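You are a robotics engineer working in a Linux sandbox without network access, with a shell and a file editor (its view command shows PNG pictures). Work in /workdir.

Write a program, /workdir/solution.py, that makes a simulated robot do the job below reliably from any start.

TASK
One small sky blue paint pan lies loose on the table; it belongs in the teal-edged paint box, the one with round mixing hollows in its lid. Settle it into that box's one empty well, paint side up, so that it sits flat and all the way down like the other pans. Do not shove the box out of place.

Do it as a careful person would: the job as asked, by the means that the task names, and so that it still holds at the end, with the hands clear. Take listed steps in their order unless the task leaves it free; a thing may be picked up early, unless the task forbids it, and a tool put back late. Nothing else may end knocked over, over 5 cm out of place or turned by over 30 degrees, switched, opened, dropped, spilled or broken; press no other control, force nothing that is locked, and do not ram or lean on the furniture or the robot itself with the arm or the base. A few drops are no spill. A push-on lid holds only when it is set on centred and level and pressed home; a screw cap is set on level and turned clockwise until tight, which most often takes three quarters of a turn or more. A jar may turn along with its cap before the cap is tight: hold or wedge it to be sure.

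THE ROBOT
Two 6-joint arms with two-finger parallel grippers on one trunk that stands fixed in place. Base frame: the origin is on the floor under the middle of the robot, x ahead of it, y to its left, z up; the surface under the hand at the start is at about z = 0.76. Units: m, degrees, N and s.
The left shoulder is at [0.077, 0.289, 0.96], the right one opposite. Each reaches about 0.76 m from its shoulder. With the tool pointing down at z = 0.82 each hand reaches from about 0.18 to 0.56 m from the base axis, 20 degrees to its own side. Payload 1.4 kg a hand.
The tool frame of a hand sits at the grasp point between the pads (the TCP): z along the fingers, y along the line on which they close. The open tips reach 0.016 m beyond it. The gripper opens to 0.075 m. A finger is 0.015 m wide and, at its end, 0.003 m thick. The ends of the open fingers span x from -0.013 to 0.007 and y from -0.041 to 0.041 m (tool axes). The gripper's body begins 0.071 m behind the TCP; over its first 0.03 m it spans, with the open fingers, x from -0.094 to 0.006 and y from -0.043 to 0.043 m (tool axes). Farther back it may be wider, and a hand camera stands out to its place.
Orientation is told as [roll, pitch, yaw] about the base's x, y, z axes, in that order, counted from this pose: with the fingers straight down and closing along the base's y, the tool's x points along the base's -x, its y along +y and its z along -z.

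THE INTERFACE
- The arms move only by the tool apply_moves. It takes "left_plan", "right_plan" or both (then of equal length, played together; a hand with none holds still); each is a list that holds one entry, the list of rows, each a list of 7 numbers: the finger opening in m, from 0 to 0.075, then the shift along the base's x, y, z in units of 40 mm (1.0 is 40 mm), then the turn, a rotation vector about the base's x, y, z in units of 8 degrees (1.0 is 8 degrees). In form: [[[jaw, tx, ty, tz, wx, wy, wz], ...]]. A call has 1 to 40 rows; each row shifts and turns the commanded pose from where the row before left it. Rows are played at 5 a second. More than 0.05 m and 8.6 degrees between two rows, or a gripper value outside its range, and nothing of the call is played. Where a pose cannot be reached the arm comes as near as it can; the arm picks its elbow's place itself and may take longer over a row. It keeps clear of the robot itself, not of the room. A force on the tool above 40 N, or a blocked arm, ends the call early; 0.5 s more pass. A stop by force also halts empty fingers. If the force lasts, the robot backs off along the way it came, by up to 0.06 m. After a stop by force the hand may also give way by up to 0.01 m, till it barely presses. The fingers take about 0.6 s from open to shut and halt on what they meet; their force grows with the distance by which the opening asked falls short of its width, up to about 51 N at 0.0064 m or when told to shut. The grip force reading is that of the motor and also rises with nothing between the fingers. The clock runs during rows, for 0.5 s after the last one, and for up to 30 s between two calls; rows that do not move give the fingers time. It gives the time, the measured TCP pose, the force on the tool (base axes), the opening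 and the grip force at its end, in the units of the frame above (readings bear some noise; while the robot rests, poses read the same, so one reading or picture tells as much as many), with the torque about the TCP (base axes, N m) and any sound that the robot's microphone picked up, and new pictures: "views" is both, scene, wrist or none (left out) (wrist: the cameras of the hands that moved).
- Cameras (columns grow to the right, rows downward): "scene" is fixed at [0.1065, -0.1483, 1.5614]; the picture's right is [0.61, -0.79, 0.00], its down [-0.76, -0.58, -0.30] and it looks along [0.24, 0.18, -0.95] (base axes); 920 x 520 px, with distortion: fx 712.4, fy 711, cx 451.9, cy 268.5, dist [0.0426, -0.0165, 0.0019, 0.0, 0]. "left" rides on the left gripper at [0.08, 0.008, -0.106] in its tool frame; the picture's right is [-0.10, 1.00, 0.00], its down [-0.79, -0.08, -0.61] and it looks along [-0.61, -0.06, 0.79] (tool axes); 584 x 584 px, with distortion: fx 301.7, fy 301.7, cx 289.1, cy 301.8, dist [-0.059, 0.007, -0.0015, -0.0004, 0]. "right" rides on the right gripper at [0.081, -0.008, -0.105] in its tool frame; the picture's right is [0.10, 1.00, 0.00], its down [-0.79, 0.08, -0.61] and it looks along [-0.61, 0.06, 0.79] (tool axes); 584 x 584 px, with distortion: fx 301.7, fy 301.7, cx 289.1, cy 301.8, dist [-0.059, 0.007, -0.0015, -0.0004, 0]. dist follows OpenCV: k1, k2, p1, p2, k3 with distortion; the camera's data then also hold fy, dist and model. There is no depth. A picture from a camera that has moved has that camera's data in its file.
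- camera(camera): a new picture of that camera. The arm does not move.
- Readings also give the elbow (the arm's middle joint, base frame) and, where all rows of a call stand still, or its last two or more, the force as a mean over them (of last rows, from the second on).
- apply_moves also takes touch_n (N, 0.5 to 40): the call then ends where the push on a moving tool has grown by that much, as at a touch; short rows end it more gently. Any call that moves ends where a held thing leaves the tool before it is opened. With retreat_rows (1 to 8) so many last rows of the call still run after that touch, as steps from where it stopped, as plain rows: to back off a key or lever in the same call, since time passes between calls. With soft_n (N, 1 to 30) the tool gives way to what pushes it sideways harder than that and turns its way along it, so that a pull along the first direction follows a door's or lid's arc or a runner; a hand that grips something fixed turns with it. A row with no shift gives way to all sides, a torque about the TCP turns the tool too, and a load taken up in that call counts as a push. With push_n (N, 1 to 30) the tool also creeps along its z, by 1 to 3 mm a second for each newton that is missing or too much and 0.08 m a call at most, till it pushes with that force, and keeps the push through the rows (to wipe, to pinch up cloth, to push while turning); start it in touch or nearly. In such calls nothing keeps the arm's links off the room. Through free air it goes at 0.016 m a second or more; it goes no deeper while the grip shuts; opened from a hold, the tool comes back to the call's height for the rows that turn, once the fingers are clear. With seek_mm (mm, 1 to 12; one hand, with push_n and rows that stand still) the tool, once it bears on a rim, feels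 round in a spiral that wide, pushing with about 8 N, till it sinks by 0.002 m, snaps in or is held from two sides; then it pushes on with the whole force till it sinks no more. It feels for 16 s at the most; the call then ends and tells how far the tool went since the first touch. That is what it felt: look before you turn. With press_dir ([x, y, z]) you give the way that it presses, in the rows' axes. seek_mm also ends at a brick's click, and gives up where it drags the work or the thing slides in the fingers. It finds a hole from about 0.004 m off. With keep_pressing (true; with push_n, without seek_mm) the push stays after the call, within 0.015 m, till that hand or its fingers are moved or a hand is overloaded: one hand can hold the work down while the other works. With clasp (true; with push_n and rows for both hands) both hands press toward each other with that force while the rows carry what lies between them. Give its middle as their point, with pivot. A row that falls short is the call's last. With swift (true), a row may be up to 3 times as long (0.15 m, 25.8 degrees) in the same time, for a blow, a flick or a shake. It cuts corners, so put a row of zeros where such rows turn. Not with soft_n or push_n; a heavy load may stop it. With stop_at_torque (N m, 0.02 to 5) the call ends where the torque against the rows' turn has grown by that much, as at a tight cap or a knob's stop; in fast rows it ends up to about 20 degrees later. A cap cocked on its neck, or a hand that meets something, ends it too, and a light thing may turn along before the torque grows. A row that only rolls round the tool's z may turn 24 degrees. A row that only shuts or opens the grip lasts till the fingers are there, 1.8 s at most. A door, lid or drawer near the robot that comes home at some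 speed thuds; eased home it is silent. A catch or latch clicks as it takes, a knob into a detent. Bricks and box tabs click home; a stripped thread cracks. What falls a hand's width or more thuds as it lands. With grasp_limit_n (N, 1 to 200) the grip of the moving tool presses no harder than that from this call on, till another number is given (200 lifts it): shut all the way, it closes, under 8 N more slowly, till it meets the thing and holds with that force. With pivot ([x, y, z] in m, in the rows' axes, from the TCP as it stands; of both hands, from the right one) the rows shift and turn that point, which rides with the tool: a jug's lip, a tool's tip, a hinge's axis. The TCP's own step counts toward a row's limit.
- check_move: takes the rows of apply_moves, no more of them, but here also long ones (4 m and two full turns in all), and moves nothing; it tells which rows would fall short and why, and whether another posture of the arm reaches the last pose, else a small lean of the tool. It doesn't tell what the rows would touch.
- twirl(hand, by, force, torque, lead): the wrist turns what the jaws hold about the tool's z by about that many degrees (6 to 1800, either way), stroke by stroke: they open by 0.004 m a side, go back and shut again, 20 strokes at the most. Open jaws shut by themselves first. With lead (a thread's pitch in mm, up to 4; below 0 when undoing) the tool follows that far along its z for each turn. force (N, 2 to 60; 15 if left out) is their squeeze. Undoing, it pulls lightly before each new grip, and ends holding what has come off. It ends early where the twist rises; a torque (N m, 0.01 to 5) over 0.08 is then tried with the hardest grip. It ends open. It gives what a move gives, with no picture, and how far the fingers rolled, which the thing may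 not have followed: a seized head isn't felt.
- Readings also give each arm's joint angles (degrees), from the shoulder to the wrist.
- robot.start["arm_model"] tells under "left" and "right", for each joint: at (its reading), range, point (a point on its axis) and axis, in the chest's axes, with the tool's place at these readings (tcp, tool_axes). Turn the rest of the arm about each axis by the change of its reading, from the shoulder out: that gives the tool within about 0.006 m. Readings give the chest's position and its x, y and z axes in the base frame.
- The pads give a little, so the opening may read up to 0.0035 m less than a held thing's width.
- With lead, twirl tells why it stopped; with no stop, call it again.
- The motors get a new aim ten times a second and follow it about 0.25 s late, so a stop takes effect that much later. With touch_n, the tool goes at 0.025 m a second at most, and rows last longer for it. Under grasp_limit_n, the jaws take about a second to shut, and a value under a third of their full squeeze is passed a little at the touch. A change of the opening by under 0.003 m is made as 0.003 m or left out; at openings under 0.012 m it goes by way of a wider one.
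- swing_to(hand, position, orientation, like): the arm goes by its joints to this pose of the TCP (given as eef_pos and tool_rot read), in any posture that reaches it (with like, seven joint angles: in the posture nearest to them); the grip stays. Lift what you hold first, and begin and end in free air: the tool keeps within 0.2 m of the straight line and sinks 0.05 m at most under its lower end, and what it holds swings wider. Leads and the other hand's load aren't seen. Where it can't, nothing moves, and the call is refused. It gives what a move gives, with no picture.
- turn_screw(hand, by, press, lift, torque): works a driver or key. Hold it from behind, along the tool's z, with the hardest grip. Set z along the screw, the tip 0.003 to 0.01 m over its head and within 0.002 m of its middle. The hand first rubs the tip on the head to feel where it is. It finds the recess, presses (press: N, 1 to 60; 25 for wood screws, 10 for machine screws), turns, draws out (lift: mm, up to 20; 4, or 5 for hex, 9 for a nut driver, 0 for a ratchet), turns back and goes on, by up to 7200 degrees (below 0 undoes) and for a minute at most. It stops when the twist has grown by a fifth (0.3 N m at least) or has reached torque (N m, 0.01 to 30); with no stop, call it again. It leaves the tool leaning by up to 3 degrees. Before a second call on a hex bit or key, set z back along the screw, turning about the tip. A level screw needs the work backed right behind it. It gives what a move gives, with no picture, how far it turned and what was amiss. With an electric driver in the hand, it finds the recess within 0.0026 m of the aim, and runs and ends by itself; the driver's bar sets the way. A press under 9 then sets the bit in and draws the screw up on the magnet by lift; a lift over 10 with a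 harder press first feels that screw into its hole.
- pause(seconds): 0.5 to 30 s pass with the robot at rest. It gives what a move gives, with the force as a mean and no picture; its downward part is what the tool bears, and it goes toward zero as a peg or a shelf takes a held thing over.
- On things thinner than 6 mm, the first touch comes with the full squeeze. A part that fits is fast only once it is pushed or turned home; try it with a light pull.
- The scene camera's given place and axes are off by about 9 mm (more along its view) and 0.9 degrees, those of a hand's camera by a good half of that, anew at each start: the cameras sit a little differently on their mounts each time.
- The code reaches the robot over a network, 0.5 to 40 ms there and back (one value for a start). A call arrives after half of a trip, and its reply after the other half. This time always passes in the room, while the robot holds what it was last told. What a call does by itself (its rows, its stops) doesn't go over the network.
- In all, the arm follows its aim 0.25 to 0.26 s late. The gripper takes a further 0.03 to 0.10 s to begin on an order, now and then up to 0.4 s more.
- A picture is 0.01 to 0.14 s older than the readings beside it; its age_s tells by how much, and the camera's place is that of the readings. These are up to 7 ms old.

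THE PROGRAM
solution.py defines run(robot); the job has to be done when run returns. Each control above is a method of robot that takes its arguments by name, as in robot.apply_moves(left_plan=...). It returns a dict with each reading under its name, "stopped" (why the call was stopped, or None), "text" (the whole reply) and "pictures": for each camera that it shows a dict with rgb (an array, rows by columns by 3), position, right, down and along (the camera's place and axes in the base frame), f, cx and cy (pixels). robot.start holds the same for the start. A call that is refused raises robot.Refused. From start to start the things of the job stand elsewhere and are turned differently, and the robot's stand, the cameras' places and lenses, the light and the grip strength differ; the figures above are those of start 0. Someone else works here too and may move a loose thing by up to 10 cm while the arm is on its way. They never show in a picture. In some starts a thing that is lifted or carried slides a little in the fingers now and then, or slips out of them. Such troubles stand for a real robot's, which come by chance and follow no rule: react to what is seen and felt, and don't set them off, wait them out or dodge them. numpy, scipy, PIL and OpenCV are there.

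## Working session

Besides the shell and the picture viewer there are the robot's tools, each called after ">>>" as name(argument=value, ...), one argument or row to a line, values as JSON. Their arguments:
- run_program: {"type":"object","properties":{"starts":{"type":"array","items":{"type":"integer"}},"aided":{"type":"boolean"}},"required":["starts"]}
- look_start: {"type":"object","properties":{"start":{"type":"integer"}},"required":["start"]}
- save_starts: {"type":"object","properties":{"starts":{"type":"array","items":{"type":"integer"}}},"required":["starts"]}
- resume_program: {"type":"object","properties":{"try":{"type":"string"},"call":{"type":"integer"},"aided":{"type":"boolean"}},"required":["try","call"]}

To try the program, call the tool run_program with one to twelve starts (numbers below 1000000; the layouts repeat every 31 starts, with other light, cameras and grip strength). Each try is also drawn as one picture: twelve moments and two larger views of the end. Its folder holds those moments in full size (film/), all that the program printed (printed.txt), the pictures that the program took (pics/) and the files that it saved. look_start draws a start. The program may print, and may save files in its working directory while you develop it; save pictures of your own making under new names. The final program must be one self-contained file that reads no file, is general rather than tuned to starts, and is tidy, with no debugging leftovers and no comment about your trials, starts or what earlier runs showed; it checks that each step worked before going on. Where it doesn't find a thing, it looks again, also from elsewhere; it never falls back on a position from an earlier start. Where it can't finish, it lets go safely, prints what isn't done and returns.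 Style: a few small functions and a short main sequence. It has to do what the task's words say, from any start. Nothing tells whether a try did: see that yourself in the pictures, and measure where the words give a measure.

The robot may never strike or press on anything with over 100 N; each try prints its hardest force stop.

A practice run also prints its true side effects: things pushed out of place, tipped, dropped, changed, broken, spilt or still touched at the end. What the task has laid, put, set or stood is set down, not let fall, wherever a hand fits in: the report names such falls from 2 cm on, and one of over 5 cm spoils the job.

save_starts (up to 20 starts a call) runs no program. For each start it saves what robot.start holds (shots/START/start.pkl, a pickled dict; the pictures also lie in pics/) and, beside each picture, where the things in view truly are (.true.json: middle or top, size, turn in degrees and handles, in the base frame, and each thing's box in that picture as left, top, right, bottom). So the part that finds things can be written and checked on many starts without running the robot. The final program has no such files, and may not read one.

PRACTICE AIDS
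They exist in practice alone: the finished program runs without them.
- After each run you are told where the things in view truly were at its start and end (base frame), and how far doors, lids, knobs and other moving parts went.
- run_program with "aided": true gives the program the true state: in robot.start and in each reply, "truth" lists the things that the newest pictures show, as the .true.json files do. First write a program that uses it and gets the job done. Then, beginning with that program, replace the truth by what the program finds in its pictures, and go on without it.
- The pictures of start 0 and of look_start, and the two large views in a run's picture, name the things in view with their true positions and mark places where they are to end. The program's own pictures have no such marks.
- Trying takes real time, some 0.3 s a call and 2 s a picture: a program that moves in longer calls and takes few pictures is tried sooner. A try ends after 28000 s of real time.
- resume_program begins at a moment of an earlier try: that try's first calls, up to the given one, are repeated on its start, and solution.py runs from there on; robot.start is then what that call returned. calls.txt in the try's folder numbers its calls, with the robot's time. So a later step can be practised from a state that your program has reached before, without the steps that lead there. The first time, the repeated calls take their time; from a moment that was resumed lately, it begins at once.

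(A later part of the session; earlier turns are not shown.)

>>> run_program(
  starts=[158,159,179,182,185,155,156,157,160,161,162],
)

```text
start 158: the program ran to its end; ended at 210 s after 91 calls; force stops 0; side effects: none; picture: runs/021_start158/film.png
truly, at the start (base frame, m): used sky blue paint pan middle [0.432, 0.098, 0.764], turned 92.0 degrees; sky blue well of the used paint box top [0.296, -0.049, 0.771], turned -90.0 degrees; used brick red paint pan middle [0.316, -0.105, 0.775], turned -90.0 degrees; used crimson paint pan middle [0.316, -0.086, 0.775], turned -90.0 degrees; used ochre paint pan middle [0.337, -0.105, 0.775], turned -90.0 degrees; used orange paint pan middle [0.337, -0.086, 0.775], turned -90.0 degrees; used mint green paint pan middle [0.296, -0.105, 0.775], turned -90.0 degrees; used turquoise paint pan middle [0.296, -0.086, 0.775], turned -90.0 degrees; used scarlet paint pan middle [0.316, -0.123, 0.775], turned -90.0 degrees; used magenta paint pan middle [0.316, -0.068, 0.775], turned -90.0 degrees; used coral paint pan middle [0.337, -0.123, 0.775], turned -90.0 degrees; used lemon yellow paint pan middle [0.337, -0.068, 0.775], turned -90.0 degrees; used cobalt paint pan middle [0.296, -0.123, 0.775], turned -90.0 degrees; used indigo paint pan middle [0.296, -0.068, 0.775], turned -90.0 degrees; used violet paint pan middle [0.316, -0.142, 0.775], turned -90.0 degrees; used sepia paint pan middle [0.275, -0.105, 0.775], turned -90.0 degrees
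truly, at the end (base frame, m): used sky blue paint pan middle [0.296, -0.048, 0.775], turned 90.0 degrees; sky blue well of the used paint box top [0.295, -0.049, 0.771], turned -90.0 degrees; eraser middle [0.3, -0.5, 0.766], turned 90.0 degrees; used black paint pan middle [0.275, -0.142, 0.775], turned -90.0 degrees; used deep green paint pan middle [0.295, -0.142, 0.775], turned -90.0 degrees; used violet paint pan middle [0.316, -0.142, 0.775], turned -90.0 degrees; used apricot paint pan middle [0.337, -0.142, 0.775], turned -90.0 degrees; used slate paint pan middle [0.275, -0.123, 0.775], turned -90.0 degrees; used cobalt paint pan middle [0.295, -0.123, 0.775], turned -90.0 degrees; used scarlet paint pan middle [0.316, -0.123, 0.775], turned -90.0 degrees; mixing saucer middle [0.475, -0.29, 0.77], turned 90.0 degrees; used coral paint pan middle [0.337, -0.123, 0.775], turned -90.0 degrees; used sepia paint pan middle [0.275, -0.105, 0.775], turned -90.0 degrees; used mint green paint pan middle [0.295, -0.105, 0.775], turned -90.0 degrees; used brick red paint pan middle [0.316, -0.105, 0.775], turned -90.0 degrees; used ochre paint pan middle [0.337, -0.105, 0.775], turned -90.0 degrees
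truly, parts that move: used paint box lid turns from 0 (shut) to 185 (open) degrees: 183.9 at the start, 183.9 to 183.9 on the way, 183.9 at the end
The pan sits flush in its well.

start 159: the program ran to its end; ended at 216 s after 98 calls; force stops 0; side effects: none; picture: runs/021_start159/film.png
truly, at the start (base frame, m): used sky blue paint pan middle [0.434, -0.035, 0.764], turned -3.0 degrees; sky blue well of the used paint box top [0.296, -0.149, 0.771], turned -90.0 degrees; used coral paint pan middle [0.337, -0.223, 0.775], turned -90.0 degrees; used scarlet paint pan middle [0.316, -0.223, 0.775], turned -90.0 degrees; used apricot paint pan middle [0.337, -0.242, 0.775], turned -90.0 degrees; used ochre paint pan middle [0.337, -0.205, 0.775], turned -90.0 degrees; used violet paint pan middle [0.316, -0.242, 0.775], turned -90.0 degrees; used brick red paint pan middle [0.316, -0.205, 0.775], turned -90.0 degrees; used cobalt paint pan middle [0.296, -0.223, 0.775], turned -90.0 degrees; used deep green paint pan middle [0.296, -0.242, 0.775], turned -90.0 degrees; used mint green paint pan middle [0.296, -0.205, 0.775], turned -90.0 degrees; used orange paint pan middle [0.337, -0.186, 0.775], turned -90.0 degrees; used crimson paint pan middle [0.316, -0.186, 0.775], turned -90.0 degrees; used turquoise paint pan middle [0.296, -0.186, 0.775], turned -90.0 degrees; used slate paint pan middle [0.275, -0.223, 0.775], turned -90.0 degrees; used black paint pan middle [0.275, -0.242, 0.775], turned -90.0 degrees
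truly, at the end (base frame, m): used sky blue paint pan middle [0.295, -0.149, 0.775], turned -90.0 degrees; sky blue well of the used paint box top [0.295, -0.149, 0.771], turned -90.0 degrees; used black paint pan middle [0.275, -0.242, 0.775], turned -90.0 degrees; used deep green paint pan middle [0.295, -0.242, 0.775], turned -90.0 degrees; used violet paint pan middle [0.316, -0.242, 0.775], turned -90.0 degrees; used slate paint pan middle [0.275, -0.224, 0.775], turned -90.0 degrees; used cobalt paint pan middle [0.295, -0.224, 0.775], turned -90.0 degrees; used apricot paint pan middle [0.337, -0.242, 0.775], turned -90.0 degrees; used scarlet paint pan middle [0.316, -0.224, 0.775], turned -90.0 degrees; used sepia paint pan middle [0.274, -0.205, 0.775], turned -90.0 degrees; used coral paint pan middle [0.337, -0.224, 0.775], turned -90.0 degrees; used mint green paint pan middle [0.295, -0.205, 0.775], turned -90.0 degrees; used brick red paint pan middle [0.316, -0.205, 0.775], turned -90.0 degrees; used ochre paint pan middle [0.337, -0.205, 0.775], turned -90.0 degrees; used olive paint pan middle [0.274, -0.187, 0.775], turned -90.0 degrees; used turquoise paint pan middle [0.295, -0.187, 0.775], turned -90.0 degrees
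truly, parts that move: used paint box lid turns from 0 (shut) to 185 (open) degrees: 183.9 at the start, 183.9 to 183.9 on the way, 183.9 at the end; top sketchbook page turns from 0 (shut) to 178 (open) degrees: -0 at the start, -0 to -0 on the way, -0 at the end
The pan sits flush in its well.

start 179: the program ran to its end; ended at 213 s after 99 calls; force stops 0; side effects: none; picture: runs/021_start179/film.png
truly, at the start (base frame, m): used sky blue paint pan middle [0.231, 0.191, 0.764], turned 102.0 degrees; sky blue well of the used paint box top [0.296, -0.049, 0.771], turned -90.0 degrees; used sienna paint pan middle [0.275, -0.03, 0.775], turned -90.0 degrees; used sap green paint pan middle [0.275, -0.049, 0.775], turned -90.0 degrees; used teal paint pan middle [0.296, -0.03, 0.775], turned -90.0 degrees; used umber paint pan middle [0.275, -0.068, 0.775], turned -90.0 degrees; used indigo paint pan middle [0.296, -0.068, 0.775], turned -90.0 degrees; used rose red paint pan middle [0.316, -0.03, 0.775], turned -90.0 degrees; used vermilion paint pan middle [0.316, -0.049, 0.775], turned -90.0 degrees; used olive paint pan middle [0.275, -0.086, 0.775], turned -90.0 degrees; used magenta paint pan middle [0.316, -0.068, 0.775], turned -90.0 degrees; used turquoise paint pan middle [0.296, -0.086, 0.775], turned -90.0 degrees; used sand paint pan middle [0.337, -0.03, 0.775], turned -90.0 degrees; used deep yellow paint pan middle [0.337, -0.049, 0.775], turned -90.0 degrees; used crimson paint pan middle [0.316, -0.086, 0.775], turned -90.0 degrees; used sepia paint pan middle [0.275, -0.105, 0.775], turned -90.0 degrees
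truly, at the end (base frame, m): used sky blue paint pan middle [0.295, -0.049, 0.775], turned 91.0 degrees; sky blue well of the used paint box top [0.295, -0.049, 0.771], turned -90.0 degrees; eraser middle [0.3, -0.5, 0.766], turned 90.0 degrees; used black paint pan middle [0.275, -0.142, 0.775], turned -90.0 degrees; used deep green paint pan middle [0.295, -0.142, 0.775], turned -90.0 degrees; used violet paint pan middle [0.316, -0.142, 0.775], turned -90.0 degrees; used apricot paint pan middle [0.337, -0.142, 0.775], turned -90.0 degrees; used slate paint pan middle [0.275, -0.123, 0.775], turned -90.0 degrees; used cobalt paint pan middle [0.295, -0.123, 0.775], turned -90.0 degrees; used scarlet paint pan middle [0.316, -0.123, 0.775], turned -90.0 degrees; mixing saucer middle [0.475, -0.29, 0.77], turned 90.0 degrees; used coral paint pan middle [0.337, -0.123, 0.775], turned -90.0 degrees; used sepia paint pan middle [0.275, -0.105, 0.775], turned -90.0 degrees; used mint green paint pan middle [0.295, -0.105, 0.775], turned -90.0 degrees; used brick red paint pan middle [0.316, -0.105, 0.775], turned -90.0 degrees; used ochre paint pan middle [0.337, -0.105, 0.775], turned -90.0 degrees
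truly, parts that move: used paint box lid turns from 0 (shut) to 185 (open) degrees: 183.9 at the start, 183.9 to 183.9 on the way, 183.9 at the end
The pan sits flush in its well.

start 182: the program ran to its end; ended at 128 s after 61 calls; force stops 0; side effects: none; picture: runs/021_start182/film.png
truly, at the start (base frame, m): used sky blue paint pan middle [0.346, 0.126, 0.764], turned 76.0 degrees; sky blue well of the used paint box top [0.296, -0.099, 0.771], turned -90.0 degrees; used crimson paint pan middle [0.316, -0.136, 0.775], turned -90.0 degrees; used turquoise paint pan middle [0.296, -0.136, 0.775], turned -90.0 degrees; used magenta paint pan middle [0.316, -0.118, 0.775], turned -90.0 degrees; used brick red paint pan middle [0.316, -0.155, 0.775], turned -90.0 degrees; used indigo paint pan middle [0.296, -0.118, 0.775], turned -90.0 degrees; used mint green paint pan middle [0.296, -0.155, 0.775], turned -90.0 degrees; used orange paint pan middle [0.337, -0.136, 0.775], turned -90.0 degrees; used lemon yellow paint pan middle [0.337, -0.118, 0.775], turned -90.0 degrees; used ochre paint pan middle [0.337, -0.155, 0.775], turned -90.0 degrees; used olive paint pan middle [0.275, -0.136, 0.775], turned -90.0 degrees; used vermilion paint pan middle [0.316, -0.099, 0.775], turned -90.0 degrees; used scarlet paint pan middle [0.316, -0.173, 0.775], turned -90.0 degrees; used cobalt paint pan middle [0.296, -0.173, 0.775], turned -90.0 degrees; used umber paint pan middle [0.275, -0.118, 0.775], turned -90.0 degrees
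truly, at the end (base frame, m): used sky blue paint pan middle [0.295, -0.099, 0.775], turned -89.0 degrees; sky blue well of the used paint box top [0.295, -0.099, 0.771], turned -90.0 degrees; used black paint pan middle [0.275, -0.192, 0.775], turned -90.0 degrees; used deep green paint pan middle [0.295, -0.192, 0.775], turned -90.0 degrees; used violet paint pan middle [0.316, -0.192, 0.775], turned -90.0 degrees; used apricot paint pan middle [0.337, -0.192, 0.775], turned -90.0 degrees; used slate paint pan middle [0.275, -0.174, 0.775], turned -90.0 degrees; used cobalt paint pan middle [0.295, -0.174, 0.775], turned -90.0 degrees; used scarlet paint pan middle [0.316, -0.174, 0.775], turned -90.0 degrees; used coral paint pan middle [0.337, -0.174, 0.775], turned -90.0 degrees; used sepia paint pan middle [0.274, -0.155, 0.775], turned -90.0 degrees; used mint green paint pan middle [0.295, -0.155, 0.775], turned -90.0 degrees; used brick red paint pan middle [0.316, -0.155, 0.775], turned -90.0 degrees; used ochre paint pan middle [0.337, -0.155, 0.775], turned -90.0 degrees; used olive paint pan middle [0.274, -0.137, 0.775], turned -90.0 degrees; used turquoise paint pan middle [0.295, -0.137, 0.775], turned -90.0 degrees
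truly, parts that move: used paint box lid turns from 0 (shut) to 185 (open) degrees: 183.9 at the start, 183.9 to 183.9 on the way, 183.9 at the end
The pan sits flush in its well.

start 185: the program ran to its end; ended at 235 s after 102 calls; force stops 0; side effects: none; picture: runs/021_start185/film.png
truly, at the start (base frame, m): used sky blue paint pan middle [0.393, 0.194, 0.764], turned 180.0 degrees; sky blue well of the used paint box top [0.296, -0.149, 0.771], turned -90.0 degrees; used sienna paint pan middle [0.275, -0.13, 0.775], turned -90.0 degrees; used teal paint pan middle [0.296, -0.13, 0.775], turned -90.0 degrees; used rose red paint pan middle [0.316, -0.13, 0.775], turned -90.0 degrees; used sap green paint pan middle [0.275, -0.149, 0.775], turned -90.0 degrees; used sand paint pan middle [0.337, -0.13, 0.775], turned -90.0 degrees; used vermilion paint pan middle [0.316, -0.149, 0.775], turned -90.0 degrees; used umber paint pan middle [0.275, -0.168, 0.775], turned -90.0 degrees; used indigo paint pan middle [0.296, -0.168, 0.775], turned -90.0 degrees; used deep yellow paint pan middle [0.337, -0.149, 0.775], turned -90.0 degrees; used magenta paint pan middle [0.316, -0.168, 0.775], turned -90.0 degrees; used olive paint pan middle [0.275, -0.186, 0.775], turned -90.0 degrees; used turquoise paint pan middle [0.296, -0.186, 0.775], turned -90.0 degrees; used lemon yellow paint pan middle [0.337, -0.168, 0.775], turned -90.0 degrees; used paint box middle [0.3, -0.18, 0.771], turned -90.0 degrees
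truly, at the end (base frame, m): used sky blue paint pan middle [0.295, -0.15, 0.775], turned -89.0 degrees; sky blue well of the used paint box top [0.295, -0.15, 0.771], turned -90.0 degrees; used black paint pan middle [0.275, -0.243, 0.775], turned -90.0 degrees; used deep green paint pan middle [0.295, -0.243, 0.775], turned -90.0 degrees; used violet paint pan middle [0.316, -0.243, 0.775], turned -90.0 degrees; used slate paint pan middle [0.275, -0.224, 0.775], turned -90.0 degrees; used cobalt paint pan middle [0.295, -0.224, 0.775], turned -90.0 degrees; used apricot paint pan middle [0.337, -0.242, 0.775], turned -90.0 degrees; used scarlet paint pan middle [0.316, -0.224, 0.775], turned -90.0 degrees; used sepia paint pan middle [0.274, -0.206, 0.775], turned -90.0 degrees; used coral paint pan middle [0.337, -0.224, 0.775], turned -90.0 degrees; used mint green paint pan middle [0.295, -0.205, 0.775], turned -90.0 degrees; used brick red paint pan middle [0.316, -0.205, 0.775], turned -90.0 degrees; used ochre paint pan middle [0.337, -0.205, 0.775], turned -90.0 degrees; used olive paint pan middle [0.274, -0.187, 0.775], turned -90.0 degrees; used turquoise paint pan middle [0.295, -0.187, 0.775], turned -90.0 degrees
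truly, parts that move: used paint box lid turns from 0 (shut) to 185 (open) degrees: 183.9 at the start, 183.9 to 183.9 on the way, 183.9 at the end
The pan sits flush in its well.

start 155: the program ran to its end; ended at 136 s after 62 calls; force stops 0; side effects: none; picture: runs/021_start155/film.png
truly, at the start (base frame, m): used sky blue paint pan middle [0.366, -0.015, 0.764], turned -172.0 degrees; sky blue well of the used paint box top [0.346, -0.099, 0.771], turned -90.0 degrees; used black paint pan middle [0.325, -0.192, 0.775], turned -90.0 degrees; used deep green paint pan middle [0.346, -0.192, 0.775], turned -90.0 degrees; used violet paint pan middle [0.366, -0.192, 0.775], turned -90.0 degrees; used slate paint pan middle [0.325, -0.173, 0.775], turned -90.0 degrees; used cobalt paint pan middle [0.346, -0.173, 0.775], turned -90.0 degrees; used scarlet paint pan middle [0.366, -0.173, 0.775], turned -90.0 degrees; used apricot paint pan middle [0.387, -0.192, 0.775], turned -90.0 degrees; used sepia paint pan middle [0.325, -0.155, 0.775], turned -90.0 degrees; used mint green paint pan middle [0.346, -0.155, 0.775], turned -90.0 degrees; used coral paint pan middle [0.387, -0.173, 0.775], turned -90.0 degrees; used brick red paint pan middle [0.366, -0.155, 0.775], turned -90.0 degrees; used ochre paint pan middle [0.387, -0.155, 0.775], turned -90.0 degrees; used olive paint pan middle [0.325, -0.136, 0.775], turned -90.0 degrees; used turquoise paint pan middle [0.346, -0.136, 0.775], turned -90.0 degrees
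truly, at the end (base frame, m): used sky blue paint pan middle [0.345, -0.099, 0.775], turned 89.0 degrees; sky blue well of the used paint box top [0.345, -0.099, 0.771], turned -90.0 degrees; used black paint pan middle [0.325, -0.192, 0.775], turned -90.0 degrees; used deep green paint pan middle [0.345, -0.192, 0.775], turned -90.0 degrees; used slate paint pan middle [0.325, -0.173, 0.775], turned -90.0 degrees; used violet paint pan middle [0.366, -0.192, 0.775], turned -90.0 degrees; used cobalt paint pan middle [0.345, -0.173, 0.775], turned -90.0 degrees; used apricot paint pan middle [0.387, -0.192, 0.775], turned -90.0 degrees; used sepia paint pan middle [0.325, -0.155, 0.775], turned -90.0 degrees; used scarlet paint pan middle [0.366, -0.173, 0.775], turned -90.0 degrees; used mint green paint pan middle [0.345, -0.155, 0.775], turned -90.0 degrees; used coral paint pan middle [0.387, -0.173, 0.775], turned -90.0 degrees; used brick red paint pan middle [0.366, -0.155, 0.775], turned -90.0 degrees; used olive paint pan middle [0.325, -0.136, 0.775], turned -90.0 degrees; used turquoise paint pan middle [0.345, -0.136, 0.775], turned -90.0 degrees; used ochre paint pan middle [0.387, -0.155, 0.775], turned -90.0 degrees
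truly, parts that move: used paint box lid turns from 0 (shut) to 185 (open) degrees: 183.9 at the start, 183.9 to 183.9 on the way, 183.9 at the end
The pan sits flush in its well.

start 156: the program ran to its end; ended at 223 s after 97 calls; force stops 0; side effects: none; picture: runs/021_start156/film.png
truly, at the start (base frame, m): used sky blue paint pan middle [0.422, 0.191, 0.764], turned -38.0 degrees; sky blue well of the used paint box top [0.296, -0.099, 0.771], turned -90.0 degrees; used sienna paint pan middle [0.275, -0.08, 0.775], turned -90.0 degrees; used teal paint pan middle [0.296, -0.08, 0.775], turned -90.0 degrees; used sap green paint pan middle [0.275, -0.099, 0.775], turned -90.0 degrees; used rose red paint pan middle [0.316, -0.08, 0.775], turned -90.0 degrees; used umber paint pan middle [0.275, -0.118, 0.775], turned -90.0 degrees; used vermilion paint pan middle [0.316, -0.099, 0.775], turned -90.0 degrees; used indigo paint pan middle [0.296, -0.118, 0.775], turned -90.0 degrees; used sand paint pan middle [0.337, -0.08, 0.775], turned -90.0 degrees; used olive paint pan middle [0.275, -0.136, 0.775], turned -90.0 degrees; used magenta paint pan middle [0.316, -0.118, 0.775], turned -90.0 degrees; used turquoise paint pan middle [0.296, -0.136, 0.775], turned -90.0 degrees; used deep yellow paint pan middle [0.337, -0.099, 0.775], turned -90.0 degrees; used paint box middle [0.3, -0.13, 0.771], turned -90.0 degrees; used crimson paint pan middle [0.316, -0.136, 0.775], turned -90.0 degrees
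truly, at the end (base frame, m): used sky blue paint pan middle [0.295, -0.1, 0.775], turned 91.0 degrees; sky blue well of the used paint box top [0.295, -0.099, 0.771], turned -90.0 degrees; used black paint pan middle [0.275, -0.192, 0.775], turned -90.0 degrees; used deep green paint pan middle [0.295, -0.192, 0.775], turned -90.0 degrees; used violet paint pan middle [0.316, -0.192, 0.775], turned -90.0 degrees; used apricot paint pan middle [0.337, -0.192, 0.775], turned -90.0 degrees; used slate paint pan middle [0.275, -0.174, 0.775], turned -90.0 degrees; used cobalt paint pan middle [0.295, -0.174, 0.775], turned -90.0 degrees; used scarlet paint pan middle [0.316, -0.174, 0.775], turned -90.0 degrees; used coral paint pan middle [0.337, -0.174, 0.775], turned -90.0 degrees; used sepia paint pan middle [0.275, -0.155, 0.775], turned -90.0 degrees; used mint green paint pan middle [0.295, -0.155, 0.775], turned -90.0 degrees; used brick red paint pan middle [0.316, -0.155, 0.775], turned -90.0 degrees; used ochre paint pan middle [0.337, -0.155, 0.775], turned -90.0 degrees; used olive paint pan middle [0.274, -0.137, 0.775], turned -90.0 degrees; used turquoise paint pan middle [0.295, -0.137, 0.775], turned -90.0 degrees
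truly, parts that move: used paint box lid turns from 0 (shut) to 185 (open) degrees: 183.9 at the start, 183.9 to 183.9 on the way, 183.9 at the end
The pan sits flush in its well.

start 157: the program ran to its end; ended at 135 s after 62 calls; force stops 0; side effects: none; picture: runs/021_start157/film.png
truly, at the start (base frame, m): used sky blue paint pan middle [0.436, -0.034, 0.764], turned 9.0 degrees; sky blue well of the used paint box top [0.346, -0.099, 0.771], turned -90.0 degrees; used black paint pan middle [0.325, -0.192, 0.775], turned -90.0 degrees; used deep green paint pan middle [0.346, -0.192, 0.775], turned -90.0 degrees; used violet paint pan middle [0.366, -0.192, 0.775], turned -90.0 degrees; used slate paint pan middle [0.325, -0.173, 0.775], turned -90.0 degrees; used cobalt paint pan middle [0.346, -0.173, 0.775], turned -90.0 degrees; used scarlet paint pan middle [0.366, -0.173, 0.775], turned -90.0 degrees; used apricot paint pan middle [0.387, -0.192, 0.775], turned -90.0 degrees; used sepia paint pan middle [0.325, -0.155, 0.775], turned -90.0 degrees; used mint green paint pan middle [0.346, -0.155, 0.775], turned -90.0 degrees; used coral paint pan middle [0.387, -0.173, 0.775], turned -90.0 degrees; used brick red paint pan middle [0.366, -0.155, 0.775], turned -90.0 degrees; used olive paint pan middle [0.325, -0.136, 0.775], turned -90.0 degrees; used turquoise paint pan middle [0.346, -0.136, 0.775], turned -90.0 degrees; used ochre paint pan middle [0.387, -0.155, 0.775], turned -90.0 degrees
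truly, at the end (base frame, m): used sky blue paint pan middle [0.345, -0.1, 0.775], turned -90.0 degrees; sky blue well of the used paint box top [0.345, -0.1, 0.771], turned -90.0 degrees; used black paint pan middle [0.325, -0.193, 0.775], turned -90.0 degrees; used deep green paint pan middle [0.345, -0.193, 0.775], turned -90.0 degrees; used slate paint pan middle [0.325, -0.174, 0.775], turned -90.0 degrees; used violet paint pan middle [0.366, -0.193, 0.775], turned -90.0 degrees; used cobalt paint pan middle [0.345, -0.174, 0.775], turned -90.0 degrees; used apricot paint pan middle [0.387, -0.192, 0.775], turned -90.0 degrees; used scarlet paint pan middle [0.366, -0.174, 0.775], turned -90.0 degrees; used sepia paint pan middle [0.325, -0.155, 0.775], turned -90.0 degrees; used mint green paint pan middle [0.345, -0.155, 0.775], turned -90.0 degrees; used coral paint pan middle [0.387, -0.174, 0.775], turned -90.0 degrees; used brick red paint pan middle [0.366, -0.155, 0.775], turned -90.0 degrees; used olive paint pan middle [0.325, -0.137, 0.775], turned -90.0 degrees; used turquoise paint pan middle [0.345, -0.137, 0.775], turned -90.0 degrees; used ochre paint pan middle [0.387, -0.155, 0.775], turned -90.0 degrees
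truly, parts that move: used paint box lid turns from 0 (shut) to 185 (open) degrees: 183.9 at the start, 183.9 to 183.9 on the way, 183.9 at the end
The pan sits flush in its well.

start 160: the program ran to its end; ended at 261 s after 117 calls; force stops 0; side effects: none; picture: runs/021_start160/film.png
truly, at the start (base frame, m): used sky blue paint pan middle [0.449, 0.148, 0.764], turned 106.0 degrees; sky blue well of the used paint box top [0.296, -0.149, 0.771], turned -90.0 degrees; used rose red paint pan middle [0.316, -0.13, 0.775], turned -90.0 degrees; used sand paint pan middle [0.337, -0.13, 0.775], turned -90.0 degrees; used teal paint pan middle [0.296, -0.13, 0.775], turned -90.0 degrees; used vermilion paint pan middle [0.316, -0.149, 0.775], turned -90.0 degrees; used deep yellow paint pan middle [0.337, -0.149, 0.775], turned -90.0 degrees; used sienna paint pan middle [0.275, -0.13, 0.775], turned -90.0 degrees; used magenta paint pan middle [0.316, -0.167, 0.775], turned -90.0 degrees; used sap green paint pan middle [0.275, -0.149, 0.775], turned -90.0 degrees; used lemon yellow paint pan middle [0.337, -0.167, 0.775], turned -90.0 degrees; used indigo paint pan middle [0.296, -0.167, 0.775], turned -90.0 degrees; used umber paint pan middle [0.275, -0.167, 0.775], turned -90.0 degrees; used crimson paint pan middle [0.316, -0.186, 0.775], turned -90.0 degrees; used orange paint pan middle [0.337, -0.186, 0.775], turned -90.0 degrees; used turquoise paint pan middle [0.296, -0.186, 0.775], turned -90.0 degrees
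truly, at the end (base frame, m): used sky blue paint pan middle [0.295, -0.149, 0.775], turned 90.0 degrees; sky blue well of the used paint box top [0.295, -0.149, 0.771], turned -90.0 degrees; used black paint pan middle [0.275, -0.242, 0.775], turned -90.0 degrees; used deep green paint pan middle [0.295, -0.242, 0.775], turned -90.0 degrees; used violet paint pan middle [0.316, -0.242, 0.775], turned -90.0 degrees; used slate paint pan middle [0.275, -0.224, 0.775], turned -90.0 degrees; used cobalt paint pan middle [0.295, -0.224, 0.775], turned -90.0 degrees; used apricot paint pan middle [0.337, -0.242, 0.775], turned -90.0 degrees; used scarlet paint pan middle [0.316, -0.224, 0.775], turned -90.0 degrees; used sepia paint pan middle [0.275, -0.205, 0.775], turned -90.0 degrees; used coral paint pan middle [0.337, -0.224, 0.775], turned -90.0 degrees; used mint green paint pan middle [0.295, -0.205, 0.775], turned -90.0 degrees; used brick red paint pan middle [0.316, -0.205, 0.775], turned -90.0 degrees; used ochre paint pan middle [0.337, -0.205, 0.775], turned -90.0 degrees; used olive paint pan middle [0.274, -0.187, 0.775], turned -90.0 degrees; used turquoise paint pan middle [0.295, -0.187, 0.775], turned -90.0 degrees
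truly, parts that move: used paint box lid turns from 0 (shut) to 185 (open) degrees: 183.9 at the start, 183.9 to 183.9 on the way, 183.9 at the end
The pan sits flush in its well.

start 161: the program ran to its end; ended at 128 s after 61 calls; force stops 0; side effects: none; picture: runs/021_start161/film.png
truly, at the start (base frame, m): used sky blue paint pan middle [0.292, -0.024, 0.764], turned 60.0 degrees; sky blue well of the used paint box top [0.296, -0.149, 0.771], turned -90.0 degrees; used black paint pan middle [0.275, -0.242, 0.775], turned -90.0 degrees; used sienna paint pan middle [0.275, -0.13, 0.775], turned -90.0 degrees; used deep green paint pan middle [0.296, -0.242, 0.775], turned -90.0 degrees; used teal paint pan middle [0.296, -0.13, 0.775], turned -90.0 degrees; used violet paint pan middle [0.316, -0.242, 0.775], turned -90.0 degrees; used slate paint pan middle [0.275, -0.223, 0.775], turned -90.0 degrees; used rose red paint pan middle [0.316, -0.13, 0.775], turned -90.0 degrees; used cobalt paint pan middle [0.296, -0.223, 0.775], turned -90.0 degrees; used scarlet paint pan middle [0.316, -0.223, 0.775], turned -90.0 degrees; used apricot paint pan middle [0.337, -0.242, 0.775], turned -90.0 degrees; used sepia paint pan middle [0.275, -0.205, 0.775], turned -90.0 degrees; used sand paint pan middle [0.337, -0.13, 0.775], turned -90.0 degrees; used mint green paint pan middle [0.296, -0.205, 0.775], turned -90.0 degrees; used coral paint pan middle [0.337, -0.223, 0.775], turned -90.0 degrees
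truly, at the end (base frame, m): used sky blue paint pan middle [0.295, -0.149, 0.775], turned 89.0 degrees; sky blue well of the used paint box top [0.295, -0.15, 0.771], turned -90.0 degrees; used black paint pan middle [0.275, -0.243, 0.775], turned -90.0 degrees; used deep green paint pan middle [0.295, -0.243, 0.775], turned -90.0 degrees; used violet paint pan middle [0.316, -0.243, 0.775], turned -90.0 degrees; used slate paint pan middle [0.274, -0.224, 0.775], turned -90.0 degrees; used cobalt paint pan middle [0.295, -0.224, 0.775], turned -90.0 degrees; used apricot paint pan middle [0.337, -0.243, 0.775], turned -90.0 degrees; used scarlet paint pan middle [0.316, -0.224, 0.775], turned -90.0 degrees; used sepia paint pan middle [0.274, -0.206, 0.775], turned -90.0 degrees; used coral paint pan middle [0.337, -0.224, 0.775], turned -90.0 degrees; used mint green paint pan middle [0.295, -0.206, 0.775], turned -90.0 degrees; used brick red paint pan middle [0.316, -0.205, 0.775], turned -90.0 degrees; used ochre paint pan middle [0.336, -0.205, 0.775], turned -90.0 degrees; used olive paint pan middle [0.274, -0.187, 0.775], turned -90.0 degrees; used turquoise paint pan middle [0.295, -0.187, 0.775], turned -90.0 degrees
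truly, parts that move: used paint box lid turns from 0 (shut) to 185 (open) degrees: 183.9 at the start, 183.9 to 183.9 on the way, 183.9 at the end
The pan sits flush in its well.

start 162: the program ran to its end; ended at 209 s after 94 calls; force stops 0; side effects: none; picture: runs/021_start162/film.png
truly, at the start (base frame, m): used sky blue paint pan middle [0.329, 0.124, 0.764], turned 8.0 degrees; sky blue well of the used paint box top [0.296, -0.149, 0.771], turned -90.0 degrees; used orange paint pan middle [0.337, -0.186, 0.775], turned -90.0 degrees; used ochre paint pan middle [0.337, -0.205, 0.775], turned -90.0 degrees; used lemon yellow paint pan middle [0.337, -0.168, 0.775], turned -90.0 degrees; used crimson paint pan middle [0.316, -0.186, 0.775], turned -90.0 degrees; used brick red paint pan middle [0.316, -0.205, 0.775], turned -90.0 degrees; used coral paint pan middle [0.337, -0.223, 0.775], turned -90.0 degrees; used magenta paint pan middle [0.316, -0.168, 0.775], turned -90.0 degrees; used scarlet paint pan middle [0.316, -0.223, 0.775], turned -90.0 degrees; used deep yellow paint pan middle [0.337, -0.149, 0.775], turned -90.0 degrees; used turquoise paint pan middle [0.296, -0.186, 0.775], turned -90.0 degrees; used mint green paint pan middle [0.296, -0.205, 0.775], turned -90.0 degrees; used vermilion paint pan middle [0.316, -0.149, 0.775], turned -90.0 degrees; used apricot paint pan middle [0.337, -0.242, 0.775], turned -90.0 degrees; used indigo paint pan middle [0.296, -0.168, 0.775], turned -90.0 degrees
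truly, at the end (base frame, m): used sky blue paint pan middle [0.295, -0.149, 0.775], turned 90.0 degrees; sky blue well of the used paint box top [0.295, -0.149, 0.771], turned -90.0 degrees; used black paint pan middle [0.275, -0.242, 0.775], turned -90.0 degrees; used deep green paint pan middle [0.295, -0.242, 0.775], turned -90.0 degrees; used violet paint pan middle [0.316, -0.242, 0.775], turned -90.0 degrees; used slate paint pan middle [0.275, -0.224, 0.775], turned -90.0 degrees; used cobalt paint pan middle [0.295, -0.224, 0.775], turned -90.0 degrees; used apricot paint pan middle [0.337, -0.242, 0.775], turned -90.0 degrees; used scarlet paint pan middle [0.316, -0.224, 0.775], turned -90.0 degrees; used sepia paint pan middle [0.275, -0.205, 0.775], turned -90.0 degrees; used coral paint pan middle [0.337, -0.224, 0.775], turned -90.0 degrees; used mint green paint pan middle [0.295, -0.205, 0.775], turned -90.0 degrees; used brick red paint pan middle [0.316, -0.205, 0.775], turned -90.0 degrees; used ochre paint pan middle [0.337, -0.205, 0.775], turned -90.0 degrees; used olive paint pan middle [0.275, -0.186, 0.775], turned -90.0 degrees; used turquoise paint pan middle [0.295, -0.186, 0.775], turned -90.0 degrees
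truly, parts that move: used paint box lid turns from 0 (shut) to 185 (open) degrees: 183.9 at the start, 183.9 to 183.9 on the way, 183.9 at the end
The pan sits flush in its well.
```

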